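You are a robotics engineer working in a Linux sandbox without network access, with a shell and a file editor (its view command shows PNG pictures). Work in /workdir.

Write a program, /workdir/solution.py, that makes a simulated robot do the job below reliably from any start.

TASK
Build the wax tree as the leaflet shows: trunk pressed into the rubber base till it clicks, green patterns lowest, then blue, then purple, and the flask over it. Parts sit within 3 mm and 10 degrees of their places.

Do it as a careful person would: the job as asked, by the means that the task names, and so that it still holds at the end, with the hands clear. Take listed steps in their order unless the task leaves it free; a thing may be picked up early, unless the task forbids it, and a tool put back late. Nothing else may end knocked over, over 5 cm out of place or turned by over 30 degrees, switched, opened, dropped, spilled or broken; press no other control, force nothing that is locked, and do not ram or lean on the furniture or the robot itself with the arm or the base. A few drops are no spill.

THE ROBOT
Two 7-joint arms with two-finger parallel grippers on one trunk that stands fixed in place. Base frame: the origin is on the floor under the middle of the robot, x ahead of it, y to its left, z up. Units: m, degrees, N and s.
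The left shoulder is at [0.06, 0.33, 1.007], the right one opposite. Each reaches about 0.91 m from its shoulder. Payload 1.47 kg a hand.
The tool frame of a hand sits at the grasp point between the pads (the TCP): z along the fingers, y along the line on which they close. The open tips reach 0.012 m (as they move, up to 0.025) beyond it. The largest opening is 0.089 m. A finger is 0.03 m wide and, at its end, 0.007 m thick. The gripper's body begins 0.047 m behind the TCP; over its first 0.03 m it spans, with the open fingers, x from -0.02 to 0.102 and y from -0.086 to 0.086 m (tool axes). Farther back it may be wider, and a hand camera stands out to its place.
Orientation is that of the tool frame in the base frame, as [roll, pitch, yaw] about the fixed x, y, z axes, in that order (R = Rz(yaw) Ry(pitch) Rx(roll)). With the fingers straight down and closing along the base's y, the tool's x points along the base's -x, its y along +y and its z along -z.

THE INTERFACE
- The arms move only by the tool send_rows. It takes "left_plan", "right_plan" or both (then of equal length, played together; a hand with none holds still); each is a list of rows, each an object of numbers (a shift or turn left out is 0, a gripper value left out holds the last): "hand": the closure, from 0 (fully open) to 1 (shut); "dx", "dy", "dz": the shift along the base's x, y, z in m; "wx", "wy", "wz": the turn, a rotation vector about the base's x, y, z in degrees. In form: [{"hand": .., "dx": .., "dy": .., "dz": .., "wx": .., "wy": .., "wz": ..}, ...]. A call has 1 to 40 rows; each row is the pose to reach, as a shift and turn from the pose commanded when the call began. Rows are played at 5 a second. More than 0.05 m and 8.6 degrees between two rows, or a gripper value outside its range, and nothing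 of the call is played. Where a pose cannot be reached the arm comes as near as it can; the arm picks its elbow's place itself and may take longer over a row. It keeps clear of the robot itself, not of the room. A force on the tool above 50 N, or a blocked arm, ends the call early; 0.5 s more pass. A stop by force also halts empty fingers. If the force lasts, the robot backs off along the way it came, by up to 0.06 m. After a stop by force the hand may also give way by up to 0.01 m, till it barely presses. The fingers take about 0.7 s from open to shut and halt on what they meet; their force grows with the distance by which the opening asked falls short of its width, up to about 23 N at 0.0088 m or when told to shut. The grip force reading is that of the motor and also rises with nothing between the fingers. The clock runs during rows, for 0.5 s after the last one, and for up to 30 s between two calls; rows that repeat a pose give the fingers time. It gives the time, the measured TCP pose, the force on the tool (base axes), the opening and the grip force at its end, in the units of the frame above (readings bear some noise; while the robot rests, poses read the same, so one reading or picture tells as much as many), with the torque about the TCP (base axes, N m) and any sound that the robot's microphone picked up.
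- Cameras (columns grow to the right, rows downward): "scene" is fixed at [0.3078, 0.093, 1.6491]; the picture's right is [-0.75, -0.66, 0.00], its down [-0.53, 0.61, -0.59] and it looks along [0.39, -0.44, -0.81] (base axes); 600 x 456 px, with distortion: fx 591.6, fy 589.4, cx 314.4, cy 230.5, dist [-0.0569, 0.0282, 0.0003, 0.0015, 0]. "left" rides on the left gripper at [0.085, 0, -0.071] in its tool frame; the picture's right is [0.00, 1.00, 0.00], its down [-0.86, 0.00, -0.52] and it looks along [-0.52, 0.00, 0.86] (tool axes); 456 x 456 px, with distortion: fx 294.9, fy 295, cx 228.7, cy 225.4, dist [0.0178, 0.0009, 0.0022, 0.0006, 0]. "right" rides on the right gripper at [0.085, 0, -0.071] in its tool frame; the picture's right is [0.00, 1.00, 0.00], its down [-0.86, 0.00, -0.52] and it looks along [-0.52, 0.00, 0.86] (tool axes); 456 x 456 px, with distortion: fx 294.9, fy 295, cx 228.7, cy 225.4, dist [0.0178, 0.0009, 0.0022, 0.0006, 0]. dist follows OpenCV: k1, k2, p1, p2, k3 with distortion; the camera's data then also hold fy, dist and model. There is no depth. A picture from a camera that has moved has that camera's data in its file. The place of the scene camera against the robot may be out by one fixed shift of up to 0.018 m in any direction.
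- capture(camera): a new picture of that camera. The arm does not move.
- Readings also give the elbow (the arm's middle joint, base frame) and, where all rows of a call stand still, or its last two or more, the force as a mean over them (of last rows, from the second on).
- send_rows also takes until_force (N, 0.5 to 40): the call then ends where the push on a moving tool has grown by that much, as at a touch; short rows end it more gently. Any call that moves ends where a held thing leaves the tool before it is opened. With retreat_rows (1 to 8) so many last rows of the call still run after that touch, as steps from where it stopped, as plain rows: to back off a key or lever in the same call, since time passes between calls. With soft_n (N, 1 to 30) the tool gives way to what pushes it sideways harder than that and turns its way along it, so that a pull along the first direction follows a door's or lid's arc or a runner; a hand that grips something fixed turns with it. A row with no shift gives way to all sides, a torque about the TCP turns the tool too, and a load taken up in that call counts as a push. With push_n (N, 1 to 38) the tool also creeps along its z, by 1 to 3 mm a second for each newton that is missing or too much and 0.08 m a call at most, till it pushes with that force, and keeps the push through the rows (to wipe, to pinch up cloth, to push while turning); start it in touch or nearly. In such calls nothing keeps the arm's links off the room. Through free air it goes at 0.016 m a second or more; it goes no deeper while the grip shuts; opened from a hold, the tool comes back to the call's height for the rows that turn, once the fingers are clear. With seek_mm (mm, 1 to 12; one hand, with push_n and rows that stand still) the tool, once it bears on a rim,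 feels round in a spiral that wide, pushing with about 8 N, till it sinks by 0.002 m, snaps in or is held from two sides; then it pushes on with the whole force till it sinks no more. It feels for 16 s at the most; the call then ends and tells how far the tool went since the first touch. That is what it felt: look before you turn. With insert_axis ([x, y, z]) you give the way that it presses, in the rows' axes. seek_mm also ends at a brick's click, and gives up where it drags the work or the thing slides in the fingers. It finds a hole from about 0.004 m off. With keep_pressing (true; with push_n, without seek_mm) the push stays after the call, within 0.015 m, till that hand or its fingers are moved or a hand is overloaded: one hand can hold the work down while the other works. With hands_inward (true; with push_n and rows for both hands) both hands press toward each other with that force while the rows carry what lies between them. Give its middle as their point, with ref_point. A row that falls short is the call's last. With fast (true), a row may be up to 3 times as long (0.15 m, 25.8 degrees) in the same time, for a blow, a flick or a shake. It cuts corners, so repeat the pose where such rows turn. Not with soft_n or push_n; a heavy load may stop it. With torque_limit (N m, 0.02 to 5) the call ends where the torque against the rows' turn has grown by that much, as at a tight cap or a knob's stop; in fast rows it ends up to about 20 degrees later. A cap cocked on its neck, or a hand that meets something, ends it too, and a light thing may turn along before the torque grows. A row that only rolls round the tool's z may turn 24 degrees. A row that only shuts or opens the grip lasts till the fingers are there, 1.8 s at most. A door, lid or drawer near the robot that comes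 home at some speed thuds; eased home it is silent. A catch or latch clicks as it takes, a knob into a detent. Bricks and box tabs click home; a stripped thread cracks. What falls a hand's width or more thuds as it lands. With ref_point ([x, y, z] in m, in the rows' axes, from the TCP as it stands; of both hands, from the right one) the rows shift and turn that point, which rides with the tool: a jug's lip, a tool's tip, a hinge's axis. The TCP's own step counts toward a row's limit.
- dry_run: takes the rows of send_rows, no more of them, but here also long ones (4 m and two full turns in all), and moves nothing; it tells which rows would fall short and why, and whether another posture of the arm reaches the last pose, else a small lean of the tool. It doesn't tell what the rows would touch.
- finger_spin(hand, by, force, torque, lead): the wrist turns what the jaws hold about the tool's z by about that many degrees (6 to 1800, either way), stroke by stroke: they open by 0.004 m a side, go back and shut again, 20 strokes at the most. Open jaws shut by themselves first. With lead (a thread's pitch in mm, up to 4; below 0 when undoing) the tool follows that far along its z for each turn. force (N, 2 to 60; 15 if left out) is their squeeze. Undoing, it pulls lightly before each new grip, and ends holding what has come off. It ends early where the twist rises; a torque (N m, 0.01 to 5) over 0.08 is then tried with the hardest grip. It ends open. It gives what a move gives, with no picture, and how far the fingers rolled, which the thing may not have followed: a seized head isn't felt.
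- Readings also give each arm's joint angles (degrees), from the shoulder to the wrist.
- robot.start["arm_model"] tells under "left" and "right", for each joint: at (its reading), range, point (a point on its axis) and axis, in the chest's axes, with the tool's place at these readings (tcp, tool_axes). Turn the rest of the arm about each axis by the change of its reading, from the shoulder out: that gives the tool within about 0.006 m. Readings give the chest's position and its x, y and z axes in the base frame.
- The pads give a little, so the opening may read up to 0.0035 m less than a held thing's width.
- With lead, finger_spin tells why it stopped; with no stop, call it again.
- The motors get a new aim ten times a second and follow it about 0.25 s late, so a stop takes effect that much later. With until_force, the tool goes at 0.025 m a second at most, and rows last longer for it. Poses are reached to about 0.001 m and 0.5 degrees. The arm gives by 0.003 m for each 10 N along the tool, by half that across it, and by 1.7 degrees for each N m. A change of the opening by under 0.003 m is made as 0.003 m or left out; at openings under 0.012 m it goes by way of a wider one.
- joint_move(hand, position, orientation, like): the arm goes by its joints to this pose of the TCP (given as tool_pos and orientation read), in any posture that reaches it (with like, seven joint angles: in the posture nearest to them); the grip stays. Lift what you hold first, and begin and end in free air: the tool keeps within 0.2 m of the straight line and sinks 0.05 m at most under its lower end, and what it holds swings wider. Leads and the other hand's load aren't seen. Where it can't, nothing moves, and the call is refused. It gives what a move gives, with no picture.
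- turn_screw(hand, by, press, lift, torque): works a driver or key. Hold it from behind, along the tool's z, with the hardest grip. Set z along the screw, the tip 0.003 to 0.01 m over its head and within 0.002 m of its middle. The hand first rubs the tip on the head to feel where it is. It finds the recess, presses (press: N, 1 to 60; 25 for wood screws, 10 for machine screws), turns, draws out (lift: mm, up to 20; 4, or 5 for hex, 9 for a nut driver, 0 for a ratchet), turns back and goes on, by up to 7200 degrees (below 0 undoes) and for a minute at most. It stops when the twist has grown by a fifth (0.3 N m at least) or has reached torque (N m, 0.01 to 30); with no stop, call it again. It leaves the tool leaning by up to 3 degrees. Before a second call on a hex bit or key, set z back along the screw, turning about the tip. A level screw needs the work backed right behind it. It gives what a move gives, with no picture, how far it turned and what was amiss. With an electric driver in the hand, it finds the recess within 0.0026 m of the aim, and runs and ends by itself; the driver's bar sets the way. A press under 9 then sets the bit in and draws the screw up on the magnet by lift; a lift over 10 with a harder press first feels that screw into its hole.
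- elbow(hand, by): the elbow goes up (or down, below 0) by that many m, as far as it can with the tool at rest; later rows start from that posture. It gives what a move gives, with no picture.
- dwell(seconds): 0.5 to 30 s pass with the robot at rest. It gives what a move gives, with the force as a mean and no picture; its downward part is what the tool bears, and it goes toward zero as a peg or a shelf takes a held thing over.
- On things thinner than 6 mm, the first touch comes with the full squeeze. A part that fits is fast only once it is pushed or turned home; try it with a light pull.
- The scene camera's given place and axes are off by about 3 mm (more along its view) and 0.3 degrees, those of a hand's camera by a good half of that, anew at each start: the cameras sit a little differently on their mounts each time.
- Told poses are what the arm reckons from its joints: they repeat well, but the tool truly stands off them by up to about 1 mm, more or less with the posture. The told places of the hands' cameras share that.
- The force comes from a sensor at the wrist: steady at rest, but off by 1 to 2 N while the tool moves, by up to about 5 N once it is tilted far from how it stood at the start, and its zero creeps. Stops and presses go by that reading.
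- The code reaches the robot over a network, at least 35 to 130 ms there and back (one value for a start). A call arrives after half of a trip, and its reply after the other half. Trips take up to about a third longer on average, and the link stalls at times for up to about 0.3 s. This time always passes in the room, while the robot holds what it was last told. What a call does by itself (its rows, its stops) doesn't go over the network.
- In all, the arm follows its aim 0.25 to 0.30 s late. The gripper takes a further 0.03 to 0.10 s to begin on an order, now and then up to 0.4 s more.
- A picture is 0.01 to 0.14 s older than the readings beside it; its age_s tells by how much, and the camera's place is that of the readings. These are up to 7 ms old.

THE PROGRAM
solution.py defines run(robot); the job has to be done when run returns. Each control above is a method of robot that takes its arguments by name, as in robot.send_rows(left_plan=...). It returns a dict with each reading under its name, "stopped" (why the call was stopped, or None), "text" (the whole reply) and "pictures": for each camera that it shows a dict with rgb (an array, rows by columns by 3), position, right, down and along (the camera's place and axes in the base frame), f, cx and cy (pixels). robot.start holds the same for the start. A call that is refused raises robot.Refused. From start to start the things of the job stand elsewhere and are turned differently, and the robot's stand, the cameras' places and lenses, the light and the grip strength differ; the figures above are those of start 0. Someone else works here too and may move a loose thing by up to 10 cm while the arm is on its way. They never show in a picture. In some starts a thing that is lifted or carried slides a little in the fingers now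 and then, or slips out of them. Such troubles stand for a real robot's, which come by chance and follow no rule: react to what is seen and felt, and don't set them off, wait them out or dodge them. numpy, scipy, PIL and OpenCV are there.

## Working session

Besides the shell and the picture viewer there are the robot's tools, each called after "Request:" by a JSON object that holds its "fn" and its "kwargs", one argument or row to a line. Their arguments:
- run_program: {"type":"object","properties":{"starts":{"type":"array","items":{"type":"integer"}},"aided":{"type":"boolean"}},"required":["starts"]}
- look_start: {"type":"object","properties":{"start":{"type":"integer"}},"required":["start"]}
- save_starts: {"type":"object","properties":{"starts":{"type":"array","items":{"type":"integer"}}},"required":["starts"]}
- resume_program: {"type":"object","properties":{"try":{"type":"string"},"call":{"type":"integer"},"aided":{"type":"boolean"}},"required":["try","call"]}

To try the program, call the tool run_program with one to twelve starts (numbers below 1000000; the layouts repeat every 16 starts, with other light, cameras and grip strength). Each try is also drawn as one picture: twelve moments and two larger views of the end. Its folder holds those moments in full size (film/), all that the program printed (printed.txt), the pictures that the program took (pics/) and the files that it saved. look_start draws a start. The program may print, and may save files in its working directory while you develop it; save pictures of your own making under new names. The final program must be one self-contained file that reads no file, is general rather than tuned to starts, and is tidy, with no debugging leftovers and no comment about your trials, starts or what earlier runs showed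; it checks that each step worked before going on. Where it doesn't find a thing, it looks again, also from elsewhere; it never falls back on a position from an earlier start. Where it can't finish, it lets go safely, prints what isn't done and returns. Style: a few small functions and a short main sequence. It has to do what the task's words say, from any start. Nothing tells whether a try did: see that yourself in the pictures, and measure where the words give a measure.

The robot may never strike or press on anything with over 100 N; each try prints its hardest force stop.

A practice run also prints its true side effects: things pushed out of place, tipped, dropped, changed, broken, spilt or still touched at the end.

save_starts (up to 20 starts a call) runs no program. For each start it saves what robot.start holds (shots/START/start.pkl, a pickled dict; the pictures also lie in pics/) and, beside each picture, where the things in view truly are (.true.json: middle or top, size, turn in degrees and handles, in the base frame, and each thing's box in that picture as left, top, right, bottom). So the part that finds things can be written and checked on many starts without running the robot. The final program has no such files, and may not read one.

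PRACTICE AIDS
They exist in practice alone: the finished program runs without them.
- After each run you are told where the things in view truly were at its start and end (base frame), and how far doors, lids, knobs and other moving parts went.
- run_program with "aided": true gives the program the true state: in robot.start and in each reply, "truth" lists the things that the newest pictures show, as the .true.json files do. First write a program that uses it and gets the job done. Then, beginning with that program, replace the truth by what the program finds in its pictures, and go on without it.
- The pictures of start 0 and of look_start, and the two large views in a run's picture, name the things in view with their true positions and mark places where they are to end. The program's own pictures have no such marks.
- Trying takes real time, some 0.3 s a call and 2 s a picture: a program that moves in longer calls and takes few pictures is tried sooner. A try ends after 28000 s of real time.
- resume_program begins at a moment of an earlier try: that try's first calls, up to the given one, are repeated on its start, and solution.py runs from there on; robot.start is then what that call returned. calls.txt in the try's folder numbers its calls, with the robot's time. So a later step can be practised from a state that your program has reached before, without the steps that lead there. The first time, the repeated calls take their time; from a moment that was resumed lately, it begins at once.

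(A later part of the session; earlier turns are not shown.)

```bash
cd /workdir/dev; wc -l p1.py p2.py rig2.py rig.py dbg.py; cat rig2.py; cat rig.py; cat dbg.py; cat mk.sh
```

```text
  298 p1.py
  670 p2.py
   26 rig2.py
   40 rig.py
   67 dbg.py
 1101 total


# ================= test rig: false grips and rolled rings (development builds only)
RIG = dict(slides=(1, 6, 9), rolls=(2, 4, 6, 10), seed=1)
_S = dict(placed=0, rng=None, slid=set())
def _rng(arm):
    if _S['rng'] is None: _S['rng'] = np.random.default_rng([RIG['seed'], int(np.sum(arm.robot.start['pictures']['right']['rgb']))])
    return _S['rng']
_take = take
def take(arm, part, grip_for, *a, **k):
    if 'pattern' in part.name and _S['placed'] in RIG['slides'] and _S['placed'] not in _S['slid']:
        _S['slid'].add(_S['placed']); r = _rng(arm); ang = r.uniform(0, 6.28); d = r.uniform(.003, .009); th = r.uniform(-6, 6)
        off = shift(d * np.cos(ang), 0, d * np.sin(ang) + .021) @ turn(y=th) @ shift(z=-.021); log('PRINT RIG slide %.1f %.1f %.0f' % (-d * np.cos(ang) * 1e3, -d * np.sin(ang) * 1e3, -th))
        _take(arm, part, lambda p: grip_for(p) @ off, *a, **k); part.in_hand = off @ part.in_hand; arm.taken_at = arm.taken_at @ inv(off)
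    else: _take(arm, part, grip_for, *a, **k)
_insert = insert
def _rig_insert(arm, part, joint, host, seat=np.eye(4)):
    if not _insert(arm, part, joint, host, seat): log('PRINT slid'); return False
    if joint is SOCKET:
        if _S['placed'] in RIG['rolls']:
            a = _rng(arm).choice([-38, -30, 30, 38]); S = arm.aim @ part.in_hand; log('PRINT RIG roll', a)
            arm.taken_at = None; arm.grip(arm.opening + .008); arm.move(S @ shift(z=.008) @ inv(part.in_hand), .004); arm.grip(0)
            arm.move(S @ shift(z=.008) @ turn(z=a) @ inv(part.in_hand), .001, until_force=3)
        _S['placed'] += 1
    return True
insert = _rig_insert


# ================= test rig: lets parts fall on the way (development builds only)
RIG = dict(p=1.0, trunk=0, flask=0, stop=1, seed=4, greens=3)
_S = dict(armed=True, placed=0, rng=None, dropped=set())
_insert = insert
class _Stop(Exception): pass
def _rig_insert(arm, part, joint, host, seat=np.eye(4)):
    if _S['rng'] is None: _S['rng'] = np.random.default_rng([RIG['seed'], int(abs(arm.robot.start['pictures']['right']['f'] * 1e4)), int(abs(arm.robot.start['right_tool_pos'][1] * 1e5))])
    rng = _S['rng']; kind = part.name.split()[-1]
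    go = _S['armed'] and ('green' not in part.name or _S['placed'] == 3) and rng.random() < RIG['p'] if joint is SOCKET else kind in RIG and kind not in _S['dropped'] and RIG[kind]
    if go:
        _S['dropped'].add(kind); _S['n'] = _S.get('n', 0) + (joint is SOCKET); _S['armed'] = joint is not SOCKET or _S['n'] < RIG['greens'] and 'green' in part.name; _S['goes'] = 0
        h = 0.14 + norm(place(part.in_hand)); arm.rise(h)
        goal = at_height(host.pose @ seat @ shift(z=joint.standoff) @ inv(part.in_hand), h)
        spin = turn_of(goal @ inv(arm.aim)) * (abs(bearing(goal[:, 0]) - bearing(arm.aim[:, 0])) < 150)
        rows = rows_for(place(goal) - place(arm.aim), spin, 0.04); rows += rows[-1:] * 3
        i = int(rng.integers(0, min(7, len(rows) - 4))); rows = rows[:i + 4]; rows[i] = dict(rows[i], hand=1 - (arm.opening + .012) / WIDE)
        arm.note(arm.robot.send_rows(right_plan=rows)); arm.aim = arm.tool; arm.grip(0)
        log('DROP', part.name, (place(arm.tool) * 1000).round())
        raise Setback('rig drop')
    _insert(arm, part, joint, host, seat)
    if joint is SOCKET: _S['armed'] = True; _S['placed'] += 1
insert = _rig_insert
_add = add_pattern; _ORIG = {}
_sight = Part.sightings
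def _sightings(s, arm):
    first = s.mark.tone in TIERS and s.mark.tone not in _ORIG
    for view, spot in _sight(s, arm):
        if first: _ORIG[s.mark.tone] = [p for p in view.spots(s.mark.tone, .03, 2, 17) if stretch(p) < .79][:4]; first = False
        if _S['armed'] or s.mark.tone == 'green' or all(norm(spot - p) > .012 for p in _ORIG.get(s.mark.tone, [])): yield view, spot
Part.sightings = _sightings
_tp = take_pattern
def take_pattern(arm, tree, p):
    _tp(arm, tree, p); _ORIG[p.mark.tone] = [q for q in _ORIG[p.mark.tone] if norm((q - place(p.pose))[:2]) > .012]
if not RIG['flask']: set_flask = lambda *a: True
def add_pattern(*a):
    _S['goes'] = _S.get('goes', 0) + 1
    if _S['placed'] >= (RIG['stop'] if a[0] else 4) or _S['goes'] > 7: log('PRINT tier end', _S['placed']); _S['placed'] = _S['goes'] = 0; _S['armed'] = True; return True
    return _add(*a)


# ================= debug tail (development builds only)
import pickle, time, traceback, sys
np.set_printoptions(precision=2, suppress=True, linewidth=200)
_LOG = []; _V = []; _N = [0]
def six(T): return np.r_[place(T) * 1000, turn_of(T)]
def log(*a): _LOG.append(f'c{_N[0]} ' + ' '.join(' '.join(str(x).split()) for x in a))
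class _R:
    def __init__(s, r): s.r = r; s.start = r.start; s.Refused = r.Refused; s.last = None
    def __getattr__(s, n):
        def f(**k):
            _N[0] += 1; r = s.last = getattr(s.r, n)(**k); st = r.get('stopped') or ''
            if (st and 'as was asked' not in st) or r.get('heard'): log('  !', n, st[:120], r.get('heard'))
            return r
        return f
_look = Arm.look
def look(s, **k):
    v = _look(s, **k); r = s.robot.last; v.id = len(_V)
    _V.append(dict(picture=r['pictures']['right'], tool=s.tool, aim=s.aim, mount=s.mount, opening=s.opening, truth=r.get('truth'), fits=[], call=_N[0]))
    _V[-1]['picture'] = dict(_V[-1]['picture'], rgb=cv2.imencode('.png', _V[-1]['picture']['rgb'])[1])
    return v
Arm.look = look
_move = Arm.move
def move(s, goal, *a, **k):
    fr = sys._getframe(1); h = None
    try: h = _move(s, goal, *a, **k)
    finally:
        log('  mv', fr.f_code.co_name, (place(goal) * 1000).round(1), 'yaw', round(bearing(goal[:, 0])), 'lean', round(np.degrees(np.arcsin(goal[2, 0]))), k.get('until_force', ''), 'HALT' if h else '', 'off', ((place(s.tool) - place(goal)) * 1000).round(1), 'f', s.force, 'w', s.opening, s.squeeze, np.round(s.robot.last['right_joint angles']).astype(int))
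    if fr.f_code.co_name == 'push' and fr.f_back.f_code.co_name == 'insert':
        L = fr.f_back.f_locals; log('PUSH', L['part'].name.split()[0], L['host'].name, 'nudge', (L['nudge'] * 1000).round(1), 'felt', six(inv(L['host'].pose @ L['seat']) @ s.tool @ L['part'].in_hand)[:3].round(1), 'farther 0', 'hand', six(inv(L['grasp']) @ L['part'].in_hand).round(1))
    if fr.f_code.co_name == 'feel_tip' and (h or a[0] < .002):
        L = fr.f_locals; log('FEEL %.1f' % (place(s.tool - L['mouth']) @ L['sight'] * 1000), h)
    return h
Arm.move = move
_fit = fit
def fit(views, model, guess, slack, *a, **k):
    pose, q = _fit(views, model, guess, slack, *a, **k)
    if not _Q: _note(views, model, guess, pose, q)
    return pose, q
_Q = []
def _note(views, model, guess, pose, q):
    for view in views: _V[view.id]['fits'].append(([tuple(m) for m in model], guess, pose, q))
    log('fit', sys._getframe(2).f_code.co_name, 'v' + ','.join(str(v.id) for v in views), '+'.join(m.tone for m in model), 'q %.2f' % q, 'at', (place(pose) * 1000).round(1), 'yaw %.1f head %.0f tilt %.1f ax %.2f' % (bearing(pose[:, 0]), bearing(pose[:, 2]), tilt(pose), abs(pose[2, 1])), 'd', six(inv(guess) @ pose).round(1))
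_best = best_fit
def best_fit(views, model, guesses, slack, **k):
    _Q.append(1); guesses = list(guesses); pose, q = _best(views, model, guesses, slack, **k); _Q.pop()
    _note(views, model, guesses[0], pose, q)
    return pose, q
_choose = Arm.choose
def choose(s, choices, hand_for, o, obstacles):
    b = _choose(s, choices, hand_for, o, obstacles); t = hand_for(b)[0]
    log('CHOOSE', sys._getframe(1).f_code.co_name, 'yaw %.0f lean %.0f open %.0f reach %.0f room %.1f misses %d' % (bearing(t[:, 0]), np.degrees(np.arcsin(t[2, 0])), o * 1000, spare_reach(shift(z=.03) @ t) * 1000, spare_room(t, o, obstacles) * 1000, len(s.misses)), np.round(b[:2]) if len(b) < 4 else '')
    return b
Arm.choose = choose
_print = print
def print(*a):
    log('PRINT', *a)
    if not str(a[0]).startswith('Setback'): _print(f'c{_N[0]}', *a)
_run = run
def run(robot):
    t0 = time.time()
    try: _run(_R(robot))
    except Exception as e: log('EXC', traceback.format_exc()); print('EXC', repr(e))
    print('pics', len(_V), 'setbacks', sum('Setback' in l for l in _LOG), 'real s', round(time.time() - t0))
    open('log.txt', 'w').write('\n'.join(_LOG) + '\n')
    for i in range(0, len(_V), 10): pickle.dump(_V[i:i + 10], open(f'views{i // 10:02d}.pkl', 'wb'))
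#!/bin/sh
# mk.sh [final|extra.py]
cd /workdir/dev
if [ "$1" = final ]; then cat p1.py p2.py > ../solution.py; else cat p1.py p2.py $1 dbg.py > ../solution.py; fi
python -c "import ast;ast.parse(open('/workdir/solution.py').read())"
```

```bash
cd /workdir/dev; cat p1.py
```

```text
"""Builds the wax tree with the right hand, guided by that hand's camera.

Poses are 4x4 matrices, lengths are in metres and angles in degrees. A part's own frame has its
origin at its foot and z along its axis; the rubber base shares the frame of the trunk that sits in it.
Poses are measured by fitting the parts' outlines to pictures.
"""
from collections import namedtuple
from contextlib import suppress
from functools import partial
from itertools import product

import cv2
import numpy as np
from numpy.linalg import inv, norm
from scipy.spatial.transform import Rotation

MM, CELL = 0.001, 0.002
UP = np.array([0.0, 0.0, 1.0])
TABLE, TABLE_EDGE = 0.74, 0.47
GRID = np.dstack(np.broadcast_arrays(*np.mgrid[0.40:1.0:CELL, -0.92:0.20:CELL], TABLE))


# ---------------------------------------------------------------- poses

def shift(x=0.0, y=0.0, z=0.0):
    pose = np.eye(4)
    pose[:3, 3] = x, y, z
    return pose


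def turn(x=0.0, y=0.0, z=0.0):
    pose = np.eye(4)
    pose[:3, :3] = Rotation.from_rotvec([x, y, z], degrees=True).as_matrix()
    return pose


def place(pose):
    return pose[:3, 3]


def turn_of(pose):
    return Rotation.from_matrix(pose[:3, :3]).as_rotvec(degrees=True)


def apply(pose, points):
    return np.asarray(points) @ pose[:3, :3].T + pose[:3, 3]


def bearing(vector):
    return np.degrees(np.arctan2(vector[1], vector[0]))


def wrap(angle, period=360, near=0):
    return (angle - near + period / 2) % period - period / 2 + near


def tilt(pose):
    return np.degrees(np.arccos(np.clip(pose[2, 2], -1, 1)))


def upright(pose):
    return shift(*place(pose)) @ turn(z=bearing(pose[:, 0]))


def at_height(pose, height):
    return shift(z=TABLE + height - pose[2, 3]) @ pose


def tool_at(point, yaw, lean=0):
    """Fingers down with the camera on the side `yaw`, then leaned so that they point that way."""
    return shift(*point) @ turn(z=yaw) @ turn(y=-lean) @ turn(x=180)


# ---------------------------------------------------------------- the parts

# A model is a list of shapes: convex solids seen by their outline, and lines with their dark side to the left.
Shape = namedtuple("Shape", "tone solids lines", defaults=((), ()))


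def lathe(*profile, sides=24):
    """The corners of a solid of revolution, from (radius, height) pairs in mm."""
    a = np.arange(sides) * 2 * np.pi / sides
    return np.vstack([np.c_[r * np.cos(a), r * np.sin(a), np.full(sides, z)] for r, z in profile]) * MM


def box(*spans):
    return np.array(list(product(*spans))) * MM


def ring(radius):
    band = lathe((radius - 0.75, -3.9), (radius, -3.15), (radius, 3.15), (radius - 0.75, 3.9), sides=40)
    return apply(shift(z=RING_HEIGHT) @ turn(x=90), band)


def socket(tier, k):
    """The pose, in the trunk's frame, of the pattern that sits in socket k of a tier."""
    return turn(z=90 * k + 45 * (tier != 1)) @ shift(z=0.019 + 0.027 * tier) @ turn(y=45) @ shift(z=0.011)


def finger_lines():
    """The straight edges of the fully open fingers, in the tool frame."""
    ends = np.array([[(-14.4, 44.5, -22), (-14.4, 44.5, 5)], [(-10, 44.5, 10.8), (10, 44.5, 10.8)],
                     [(14.9, 47, 10.9), (14.9, 50.5, 10.9)], [(15.9, 51.5, 7), (15.9, 51.5, -1)]]) * MM
    mirrored = ends[:, ::-1] * [1, -1, 1]
    return [np.linspace(b, a, 16) for a, b in np.vstack([ends, mirrored])]


def finger_solids(opening):
    y = opening / 2 / MM
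    z = 25 - 13 * (y / 44.5) ** 2
    pad = box((-16, 16), (y, y + 8), (z - 45, z))
    link = np.vstack([box((-12, 12), (y, y + 23), (z - 35,)), box((-16, 16), (y / 2, y + 60), (-60,))])
    return [solid * [1, side, 1] for solid in (pad, box((-11, 11), (y, y + 13), (z - 45, z - 5)), link)
            for side in (1, -1)]


TIERS = ("green", "blue", "purple")
RING_HEIGHT, STEM_DEPTH, BLOCK_FLOOR = 0.024, 0.010, 0.006
TRUNK_HEIGHT, PEG_DEPTH, PEG_FLOOR, HOLDER_FLOOR = 0.108, 0.013, 0.012, 0.007
BASE_RIM, BASE_FLOOR, FLASK_HEIGHT = 0.020, 0.008, 0.130

STEM = lathe((1.2, 0), (2, 0.8), (2, 14), sides=12)
BODIES = {"green": [ring(10.22)],
          "blue": [ring(10.38), box((-6.2, 6.2), (-5.05, 5.05), (33.1, 35.9))],
          "purple": [ring(10.36), lathe((3.6, 34), (5.05, 38.6), (4, 39.5))]}
PLANTED = {colour: [Shape(colour, body)] for colour, body in BODIES.items()}
PATTERN = {colour: [Shape(colour, body + [STEM])] for colour, body in BODIES.items()}
TUBES = [apply(socket(tier, k), lathe((4.2, -7), (4.2, 10))) for tier in range(3) for k in range(4)]
TRUNK = [Shape("red", [lathe((6, 13), (6, 105), (4.5, 108))] + TUBES)]
BASE = [Shape("black", [lathe((58, -12), (58, 8), (51, 8), sides=90)])]
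PEG_HOLE = [Shape("black", lines=[apply(turn(z=90 * k), np.linspace((3.9, -3, 13), (3.9, 3, 13), 20) * MM)
                                  for k in range(4)])]
STEM_HOLE = [Shape("black", lines=[lathe((2.4, 10))])]
FLASK_RIM = [Shape("steel", lines=[lathe((49, 130), sides=180)])]
FLASK = FLASK_RIM + [Shape("steel", lines=[lathe((49, 0), sides=90)[::-1]])]
FINGERS = [Shape("black", lines=finger_lines())]
HUES = {"red": (4, 19), "green": (142, 48), "blue": (222, 26), "purple": (286, 36)}
CONTRASTS = {"black": 2.0, "steel": 6.0}


# ---------------------------------------------------------------- seeing

def hull(pixels):
    """The corner indices of the outline of a convex solid, and the outward normals of its sides."""
    corners = cv2.convexHull(pixels.astype(np.float32), returnPoints=False)[:, 0]
    sides = pixels[np.roll(corners, -1)] - pixels[corners]
    return corners, sides[:, ::-1] * [1, -1] / (norm(sides, axis=1, keepdims=True) + 1e-9)


def covered(pixels, solid_pixels):
    corners, normals = hull(solid_pixels)
    return (pixels @ normals.T < (normals * solid_pixels[corners]).sum(1)).all(-1)


def sample(image, pixels):
    return cv2.remap(image, pixels.astype(np.float32), None, cv2.INTER_LINEAR, borderMode=cv2.BORDER_REPLICATE)


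def camera_pose(picture):
    pose = shift(*picture["position"])
    pose[:3, :3] = Rotation.from_matrix(np.c_[picture["right"], picture["down"], picture["along"]]).as_matrix()
    return pose


class View:
    """A picture and the pose of its camera."""

    def __init__(self, picture, camera):
        self.camera = camera
        self.focal = np.array([picture["f"], picture.get("fy", picture["f"])])
        self.centre = np.array([picture["cx"], picture["cy"]])
        self.lens = picture.get("dist", np.zeros(5))
        self.rgb = cv2.GaussianBlur(np.asarray(picture["rgb"], np.float32), (0, 0), 0.5)
        self.tones = {}
        self.clear = np.zeros(self.rgb.shape[:2], np.float32)
        self.clear[4:-16, 4:-4] = 1

    def hide(self, solids, margin=4):
        """Leaves out what lies behind these solids or within some pixels of them."""
        for pixels in map(self.project, solids):
            corners = pixels[hull(pixels)[0]].round().astype(np.int32)
            cv2.fillConvexPoly(self.clear, corners, 0)
            cv2.polylines(self.clear, [corners], True, 0, 2 * margin + 1)
        return self

    def project(self, points):
        q = (points - place(self.camera)) @ self.camera[:3, :3]
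        depth = np.maximum(q[..., 2], 0.01)
        x, y = np.clip(q[..., 0] / depth, -3, 3), np.clip(q[..., 1] / depth, -3, 3)
        k1, k2, p1, p2, k3 = self.lens
        r = np.minimum(x * x + y * y, 2)
        scale = 1 + r * (k1 + r * (k2 + r * k3)) + 2 * (p1 * y + p2 * x)
        return np.stack([x * scale + p2 * r, y * scale + p1 * r], -1) * self.focal + self.centre

    def tone(self, name):
        """An image that is about 1 higher on things of this tone than beside them."""
        if name not in self.tones:
            if name in HUES:
                hue, saturation, value = cv2.split(cv2.cvtColor(self.rgb, cv2.COLOR_RGB2HSV))
                middle, width = HUES[name]
                fit = np.minimum((width - abs(wrap(hue - middle))) / 5, (saturation * value - 5) / 8)
                self.tones[name] = np.clip(np.minimum(fit, (saturation - 0.15) / 0.12), 0, 1)
            else:
                self.tones[name] = -CONTRASTS[name] * np.log(self.rgb.mean(2) + 12)
        return self.tones[name]

    def plan(self, image, height):
        """An image laid onto the grid at a height over the table; what can't be seen is NaN."""
        pixels = self.project(GRID + UP * height)
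        plan = sample(image, pixels)
        plan[sample(self.clear, pixels) < 0.5] = np.nan
        return plan

    def spots(self, tone, height, inner, outer):
        """Places where a tone fills the inner radius (mm) and not the outer one, the clearest first."""
        level, votes = self.plan(self.tone(tone), height), 0
        for way in lathe((1 / CELL, 0), sides=32)[:, :2]:
            within, beyond = (np.roll(level, (way * radius).round().astype(int), (0, 1)) for radius in (inner, outer))
            votes += np.nan_to_num(np.clip(within - beyond, 0, 1)) / 32
        votes = cv2.GaussianBlur(votes, (0, 0), 1)
        peaks = (votes == cv2.dilate(votes, np.ones((19, 19)))) & (votes > 0.15)
        return GRID[peaks][np.argsort(-votes[peaks])]

    def outline(self, shape, pose):
        """Points on the visible outline of a shape, in its own frame, and their outward normals in the picture."""
        points, normals = [], []
        solids = [self.project(apply(pose, solid)) for solid in shape.solids]
        for solid, pixels in zip(shape.solids, solids):
            corners, sides = hull(pixels)
            loop = np.append(corners, corners[0])
            way = np.r_[0, np.cumsum(norm(np.diff(pixels[loop], axis=0), axis=1))]
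            stations = np.linspace(0, way[-1], min(int(way[-1] / 1.5), 200), endpoint=False)
            points.append(np.stack([np.interp(stations, way, axis) for axis in solid[loop].T], 1))
            normals.append(sides[np.searchsorted(way, stations, "right") - 1])
        for line in shape.lines:
            along = np.gradient(self.project(apply(pose, line)), axis=0)
            points.append(line)
            normals.append(along[:, ::-1] * [-1, 1] / (norm(along, axis=1, keepdims=True) + 1e-9))
        points, normals = np.vstack(points), np.vstack(normals)
        if not len(points):
            return points, normals
        probes = self.project(apply(pose, points))[:, None] + normals[:, None] * np.array([[0.2], [3.0], [5.0]])
        free = sample(self.clear, probes).min(1) > 0.5
        for pixels in solids:
            free &= ~covered(probes[:, :2], pixels).any(1)
        return points[free], normals[free]

    def edges(self, shape, pose, reach):
        """Outline points, their normals, the edges found within `reach` pixels of them, and how sure those are."""
        points, normals = self.outline(shape, pose)
        pixels = self.project(apply(pose, points))
        if not len(points):
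            return points, normals, pixels, np.zeros(0)
        steps = np.arange(-reach - 2, reach + 2.1, 0.5)
        lines = pixels[:, None] + normals[:, None] * steps[:, None]
        tone, rgb = sample(self.tone(shape.tone), lines), sample(self.rgb, lines)
        drop = np.clip(tone[:, :-8] - tone[:, 8:], 0, 1)
        slope = norm(rgb[:, 2:-6] - rgb[:, 6:-2], axis=2)
        best = np.argmax(drop * np.sqrt(slope) / (1 + 0.5 * (steps[4:-4] / reach) ** 2), axis=1)
        pixels = pixels + normals * steps[best + 4, None]
        across = sample(self.rgb, pixels[:, None] + normals[:, None] * np.arange(-1.75, 2, 0.5)[:, None])
        contrast = across[:, 0] - across[:, -1]
        inside = ((across - across[:, -1:]) * contrast[:, None]).sum(2) / ((contrast ** 2).sum(1)[:, None] + 1)
        pixels = pixels + normals * (np.clip(inside, 0, 1).sum(1) / 2 - 2)[:, None]
        return points, normals, pixels, np.clip(2 * drop[np.arange(len(best)), best] - 0.5, 0, 1)


def fit(views, model, guess, slack, reaches=(14, 10, 6, 3, 2), pivot=0.0):
    """Fits a model's pose to pictures; gives the pose and the share of the outline that lies on edges.

    slack is how far the guess may be off, along and about its own axes (mm, degrees), at the height `pivot`.
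    """
    def posed(x):
        move = x * slack
        return guess @ shift(*(move[:3] * MM + UP * pivot)) @ turn(*move[3:]) @ shift(z=-pivot)

    def misses(x):
        pose = posed(x)
        return np.concatenate([((view.project(apply(pose, points)) - pixels) * normals).sum(1)
                               for view, points, normals, pixels, _ in found])

    x = np.zeros(6)
    for reach in reaches:
        found = [(view, *view.edges(shape, posed(x), reach)) for view in views for shape in model]
        sure = np.concatenate([edges[-1] for edges in found])
        if sure.sum() < 8:
            return guess, 0.0
        miss, start = misses(x), x
        jacobian = np.stack([(misses(x + step) - miss) * 1e5 for step in np.eye(6) / 1e5], 1)
        for _ in range(4):
            weight = sure / (1 + ((miss + jacobian @ (x - start)) * 3 / reach) ** 2) * (3 / reach) ** 2
            lever = jacobian.T * weight
            x = np.linalg.solve(lever @ jacobian + np.eye(6), lever @ (jacobian @ start - miss))
    return posed(x), float(np.mean(sure * (abs(misses(x)) < 1)))


def best_fit(views, model, guesses, slack, **options):
    return max((fit(views, model, guess, slack, **options) for guess in guesses), key=lambda result: result[1])
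```

```bash
cd /workdir/dev; sed -n 1,345p p2.py
```

```text
# ---------------------------------------------------------------- the arm

SHOULDER = np.array([0.06, -0.33, 1.007])
CLEARANCE, SURVEY_HEIGHT = 0.185, 0.38
SHUT, WIDE = 0.002, 0.0895
# Boxes round a finger, its link and the hand's body: spans along the tool's axes, y counted from the pad.
HAND = np.array([[(-15, 15), (0, 12), (-20, 24)], [(-14, 14), (0, 35), (-50, -10)],
                 [(-22, 112), (-45, 60), (-300, -42)], [(-42, 0), (-45, 35), (-300, -75)]]) * MM


class Setback(Exception):
    """A step did not work out."""


def rows_for(way, spin, step):
    count = int(np.clip(np.ceil(max(norm(way) / step, norm(spin) / 8)), 1, 38))
    return [dict(zip(("dx", "dy", "dz", "wx", "wy", "wz"), (np.r_[way, spin] * min(i / count, 1)).tolist()))
            for i in range(1, count + 2)]


def stretch(point):
    return norm((point - SHOULDER)[..., :2], axis=-1)


def swivel(direction, point):
    """The angle between a direction and the one in which the arm reaches out to a point."""
    return wrap(bearing(direction) - bearing(point - SHOULDER))


def spare_reach(tool):
    """By how much the arm could stretch beyond a pose of the tool."""
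    wrist = apply(tool, UP * -0.247) - SHOULDER
    return 0.643 - np.hypot(wrist @ tool[:3, 2], norm(np.cross(wrist, tool[:3, 2])) - 0.076)


def spare_room(tool, opening, obstacles):
    """How far the hand stays from the nearest of some points."""
    points = apply(inv(tool), obstacles)[:, None]
    points[..., 1] = abs(points[..., 1]) - opening / 2
    return np.maximum(HAND[..., 0] - points, points - HAND[..., 1]).max(2).min()


def alike(pose, other):
    return norm(place(pose) - place(other)) < 0.008 and norm(turn_of(pose @ inv(other))) < 8


class Arm:
    """The right arm and its camera; `aim` is the pose last commanded and `tool` the one last measured."""

    def __init__(self, robot):
        self.robot = robot
        self.note(robot.start)
        self.aim = self.tool
        self.mount = inv(self.tool) @ camera_pose(robot.start["pictures"]["right"])
        self.taken_at, self.misses = None, []

    def note(self, reply):
        self.tool = shift(*reply["right_tool_pos"])
        self.tool[:3, :3] = Rotation.from_euler("xyz", reply["right_orientation"], degrees=True).as_matrix()
        self.opening, self.force = reply["right_gripper_width"], np.array(reply["right_force"])
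        self.holding = self.opening > SHUT and reply["right_grasp_force"] > 0.3
        self.squeeze, self.heard = reply["right_grasp_force"], reply.get("heard") or ""
        return bool(reply["stopped"])

    def look(self, masked=True):
        """Takes a picture, as a rule with the fingers left out of it."""
        view = View(self.robot.capture(camera="right")["pictures"]["right"], self.tool @ self.mount)
        return view.hide([apply(self.tool, solid) for solid in finger_solids(self.opening) if masked], 0)

    def grip(self, opening):
        if abs(opening - self.opening) > 0.002:
            self.note(self.robot.send_rows(right_plan=[{"hand": max(1 - opening / WIDE, 0)}] * 3))

    def pinch(self):
        """Closes across a ring a little farther each time till it is just held, as a firm grip would crush it."""
        for opening in np.arange(22, 19, -0.2) * MM:
            self.grip(0.027)
            self.grip(opening)
            if self.squeeze > 1.4:
                return

    def move(self, goal, step=0.04, **stop):
        """Goes straight to a pose, never turning the wrist through its stop; tells whether it was halted."""
        swing = bearing(goal[:, 0]) - bearing(self.aim[:, 0])
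        start, way, held = self.aim, place(goal) - place(self.aim), self.holding
        if abs(swing) > 150:
            halfway = shift(*(place(start) + way / 2)) @ turn(z=swing / 2) @ shift(*-place(start)) @ start
            return self.move(halfway, step, **stop) or self.move(goal, step, **stop)
        halted = self.note(self.robot.send_rows(right_plan=rows_for(way, turn_of(goal @ inv(start)), step), **stop))
        fell_short = norm(place(self.tool) - place(goal)) > 0.002 + norm(self.force) * 0.0004
        self.aim = self.tool if halted or fell_short else goal
        if held and not self.holding and self.taken_at is not None:
            raise Setback("a part slipped out of the fingers")
        if halted and not stop:
            raise Setback("the arm was stopped on its way")
        if halted:
            self.aim = shift(*way * ((place(self.tool) - place(start)) @ way / (way @ way))) @ start
        return halted

    def rise(self, height=CLEARANCE):
        if self.aim[2, 3] < TABLE + height - 0.002:
            self.move(at_height(self.aim, height))

    def fly(self, goal, height=CLEARANCE):
        """Goes to a pose, or to over it if it lies under the height at which nothing stands."""
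        self.rise(height)
        self.move(at_height(goal, max(goal[2, 3] - TABLE, height)))

    def lower(self, goal):
        halted = self.aim[2, 3] > goal[2, 3] + 0.002 and self.move(goal, until_force=6)
        if halted or self.tool[2, 3] > goal[2, 3] + 0.006:
            raise Setback("the hand can't get down")

    def peer(self, spot, height=CLEARANCE):
        """Looks straight down on a spot."""
        self.fly(tool_at((spot[0] - 0.03, spot[1], TABLE + height), 0, 25), min(height, CLEARANCE))
        self.grip(WIDE)
        return self.look()

    def unwind(self, goal):
        """Goes high over a pose by the joints, into a relaxed posture."""
        self.rise(SURVEY_HEIGHT - 0.12)
        goal = at_height(goal, SURVEY_HEIGHT)
        angles = Rotation.from_matrix(goal[:3, :3]).as_euler("xyz", degrees=True)
        halted = self.note(self.robot.joint_move(hand="right", position=place(goal).tolist(),
                                                 orientation=angles.tolist(), like=[0, 0, 0, 100, 0, 45, 0]))
        self.aim = self.tool if halted else goal

    def survey(self, x, y):
        """Looks down on the table from high up."""
        self.unwind(tool_at((x, y, 0), 0, 35))
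        self.grip(WIDE)
        return self.look()

    def choose(self, choices, poses_for, opening, obstacles):
        """The first choice whose pose of the hand has reach and room and hasn't missed; later poses count less."""
        def spare(tool):
            twist = (150 - 100 * max(tool[2, 0], 0) - abs(swivel(tool[:, 0], place(tool)))) * MM
            least = min(spare_reach(shift(z=0.03) @ tool), twist, spare_room(tool, opening, obstacles), 0.003)
            return least - 0.005 * sum(alike(tool, miss) for miss in self.misses)

        merits = [sum(spare(tool) / 20 ** i for i, tool in enumerate(poses_for(choice))) for choice in choices]
        if max(merits) < -0.012:
            raise Setback("the hand has no room")
        return choices[np.argmax(merits)]


# ---------------------------------------------------------------- finding

# How a thing is looked for: the tone that shows it from afar, at what height on it and between which radii,
# on which side of the table first, and how far from the shoulder at most, which leaves out the leaflet's drawings.
Mark = namedtuple("Mark", "tone height inner outer side reach")
FALLS = ([turn(z=yaw) @ turn(y=90) @ turn(z=roll) for yaw in range(0, 360, 30) for roll in (0, 90)]
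         + [turn(z=yaw) @ turn(y=flip) for yaw in range(0, 180, 45) for flip in (0, 180)])


class Part:
    """A thing of the job: its model, the height of its foot over the table as it stands, and its pose if known."""

    def __init__(self, name, model, foot, mark, slack, hidden=()):
        self.name, self.model, self.foot, self.mark, self.slack, self.hidden = name, model, foot, mark, slack, hidden
        self.pose = self.in_hand = None
        self.views = []

    def sightings(self, arm):
        tone, height, inner, outer, side, reach = self.mark
        for x, y in product((0.62, 0.54), sorted((-0.2, -0.4, -0.6), key=lambda y: abs(y - side))):
            view = arm.survey(x, y).hide(self.hidden)
            spots = view.spots(tone, self.foot + height, inner, outer)
            for spot in np.roll(spots[(stretch(spots) < reach) & (spots[:, 0] > TABLE_EDGE)][:5], -len(arm.misses), 0):
                yield view, spot

    def find(self, arm):
        """Finds the part standing upright."""
        for view, spot in self.sightings(arm):
            guesses = [shift(*spot + UP * self.foot) @ turn(z=yaw) for yaw in range(0, 180, 22)]
            pose, score = best_fit([view], self.model, guesses, [8, 8, 0, 0, 0, 30], reaches=(6, 4, 2, 2))
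            if score > 0.65:
                self.pose = pose
                return
        raise Setback(f"no standing {self.name} can be found")

    def examine(self, arm):
        """Finds the part however it stands or lies, from close pictures on several sides."""
        for _, spot in self.sightings(arm):
            top = arm.peer(spot, 0.16).hide(self.hidden)
            cells = np.vstack([spot, GRID[top.plan(top.tone(self.mark.tone), 0.02) > 0.5]])
            for _ in range(4):
                spot = cells[norm(cells - spot, axis=1) < 0.6 * self.mark.height].mean(0)
            views = [top] + [arm.peer(spot[:2] + aside, 0.16).hide(self.hidden)
                             for aside in ((-0.02, 0.13), (-0.13, 0), (-0.02, -0.13))]
            guesses = [shift(*spot + UP * 0.02) @ fall @ shift(z=-self.mark.height) for fall in FALLS]
            pose, score = best_fit(views, self.model, guesses, [8, 8, 8, 15, 15, 15], pivot=self.mark.height)
            if score > 0.5:
                self.pose, self.views = pose, views
                return
        raise Setback(f"no {self.name} can be found")

    def track(self, view):
        """Follows the part in a new picture."""
        guess = upright(self.pose) if tilt(self.pose) < 5 else self.pose
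        self.pose, score = fit(self.views + [view], self.model, guess, self.slack, pivot=self.mark.height)
        if score < 0.42:
            self.pose = None
            raise Setback(f"the {self.name} is no longer where it was")


def table_top(view):
    """The middle of the widest patch of bare table within easy reach, and low points on all that stands there."""
    colours = np.log(view.plan(view.rgb, 0.016) + 5)
    colours -= np.nanmedian(colours, (0, 1))
    oddness = norm(colours - 0.8 * colours.mean(2, keepdims=True), axis=2)
    room = cv2.distanceTransform((oddness < 0.16).astype(np.uint8), cv2.DIST_L2, 5) * (stretch(GRID) < 0.6)
    return GRID[room == room.max()][0], GRID[::2, ::2][oddness[::2, ::2] > 0.16] + UP * 0.009


def standing_patterns(view):
    """Points on the patterns that a picture shows in their block."""
    height = BLOCK_FLOOR + RING_HEIGHT
    cells = GRID[sum(view.plan(view.tone(colour), height) for colour in TIERS) > 0.8]
    return [cells + UP * (height + rise) for rise in (-0.006, 0.012)]


def solids_of(model, pose):
    return [apply(pose, solid) for shape in model for solid in shape.solids]


def crown(tree, tier, empty):
    """The solids of the trunk and of the patterns on it while some sockets of a tier are empty."""
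    filled = [socket(level, k) for level in range(tier + 1) for k in range(4) if level < tier or k not in empty]
    return sum((solids_of(PATTERN[TIERS[tier]], tree.pose @ seat) for seat in filled), solids_of(TRUNK, tree.pose))


def surroundings(tree, part, *more):
    return np.vstack([*solids_of(BASE, tree.pose), *part.hidden, *more])


# ---------------------------------------------------------------- handling

# How a held part goes into its seat: the heights from which it is aimed, at which it enters and under which it is in,
# the force that counts as a touch, how far it may lie off in the hand, and the height at which it is held.
Joint = namedtuple("Joint", "standoff depth home force slack pivot")
PEG = Joint(0.035, PEG_DEPTH, 0.006, 4, [2, 2, 3, 3, 3, 4], TRUNK_HEIGHT - 0.006)
SOCKET = Joint(0.030, STEM_DEPTH, 0.003, 1.8, [5, 0.7, 5, 1.5, 5, 1], RING_HEIGHT)
BLOCK = Joint(0.030, STEM_DEPTH, 0.0055, 2.2, [0.7, 0.7, 0.7, 1, 1, 2], RING_HEIGHT)
SKIRT = Joint(0.130, BASE_RIM - BASE_FLOOR, 0.006, 4, [3, 3, 2, 2, 2, 0], FLASK_HEIGHT)
# How far a stem's tip goes past the middle of a socket's mouth till it touches, and the allowance for the wrist's
# bending under the flask.
MOUTH_PLAY, FLASK_SAG = 0.0019, (-0.0006, 0.0005)
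NUDGES = np.vstack([np.zeros((2, 2)), lathe((1.3, 0), (2.6, 0), sides=6)[:, :2]])
# Ways to take a fallen part: the hand's turn from where its foot points, its lean, and its offset along the pads.
APPROACHES = [(side + skew, lean, np.sign(lean) * 0.009)
              for skew in (0, 25, -25) for lean in (0, 25, -30, 50) for side in (0, 180)]


def take(arm, part, grip_for, opening, back=UP * 0.03, lift=1.0, leeway=0.006, gently=False):
    """Grips a part, coming from `back` of the grip and at most `leeway` short, and lifts it by a share of that way."""
    arm.misses.append(grip_for(part.pose))
    arm.fly(shift(*back) @ grip_for(part.pose))
    arm.grip(opening)
    arm.lower(shift(*back) @ grip_for(part.pose))
    part.track(arm.look())
    goal = grip_for(part.pose)
    arm.move(shift(*back * 0.8) @ goal)
    if arm.move(goal, 0.002, until_force=4):
        arm.move(shift(z=MM) @ arm.aim)
    arrived = norm(place(arm.tool) - place(goal)) < leeway
    if arrived and gently:
        arm.pinch()
    elif arrived:
        arm.grip(0)
    if not (arrived and arm.holding):
        arm.move(shift(*back) @ goal, 0.01)
        raise Setback(f"the fingers didn't get the {part.name}")
    arm.misses.pop()
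    part.in_hand, arm.taken_at = inv(arm.tool) @ part.pose, arm.aim
    arm.move(shift(*back * lift) @ arm.aim, 0.004)


def let_go(arm, way=UP):
    arm.grip(arm.opening + 0.008)
    arm.taken_at = None
    arm.move(shift(*way * 0.035) @ arm.aim, 0.007)


def push(arm, goal, force, within):
    """Pushes toward a pose, harder where the held part catches; tells whether it came to bear within some way of it."""
    for share in (1, 1.4, 2):
        touched = arm.move(goal, 0.0005, until_force=force * share)
        if not touched or norm(place(arm.tool - goal)) < within:
            return touched
    return False


def set_down(arm, goal):
    arm.fly(goal, goal[2, 3] - TABLE + 0.14)
    if not arm.move(shift(z=0.016) @ goal, until_force=6):
        push(arm, shift(z=-0.003) @ goal, 3, 0.008)
    let_go(arm)


def aim(arm, part, joint, host):
    """Follows the held part and its host in a new picture; gives the camera's line of sight to the part's foot."""
    view, reckoned = arm.look(masked=joint is not BLOCK), arm.tool @ part.in_hand
    pose, score = fit([view], part.model, reckoned, joint.slack, (20, 14, 10, 6, 3, 2), joint.pivot)
    if score < 0.3:
        raise Setback(f"the {part.name} sits badly in the fingers")
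    sight = place(pose - view.camera) / norm(place(pose - view.camera))
    if joint is SOCKET:
        pose = shift(*sight * (place(reckoned - pose) @ sight)) @ pose
    part.in_hand = inv(arm.tool) @ pose
    host.track(view)
    return sight


def feel_tip(arm, pattern, mouth, sight):
    """Dips a pattern into a socket's mouth along the line of sight: only a touch tells how far off its tip is."""
    if not arm.move(shift(*sight * -0.009) @ mouth, 0.003, until_force=2.5):
        arm.move(shift(*sight * 0.011) @ mouth, 0.0005, until_force=1.5)
    early = MOUTH_PLAY - place(arm.tool - mouth) @ sight
    pattern.in_hand = inv(arm.tool) @ shift(*sight * early) @ arm.tool @ pattern.in_hand
    arm.taken_at = pattern.pose @ inv(pattern.in_hand)


def insert(arm, part, joint, host, seat=np.eye(4)):
    """Brings the held part over its seat, a pose in the host's frame, and pushes it in along its axis.

    Gives False for a pattern that has slid so far in the fingers that they might foul the tree.
    """
    def tool_for(height, nudge=(0, 0)):
        return host.pose @ seat @ shift(*nudge, height) @ inv(part.in_hand)

    grasp = part.in_hand
    arm.fly(tool_for(joint.standoff), 0.14 + norm(place(grasp)))
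    if joint is not BLOCK:
        host.track(arm.look())
    arm.lower(tool_for(joint.standoff))
    for nudge in NUDGES:
        sight = aim(arm, part, joint, host)
        if joint is SOCKET:
            feel_tip(arm, part, tool_for(joint.depth), sight)
        else:
            arm.move(tool_for(joint.standoff - 0.005, nudge))
```

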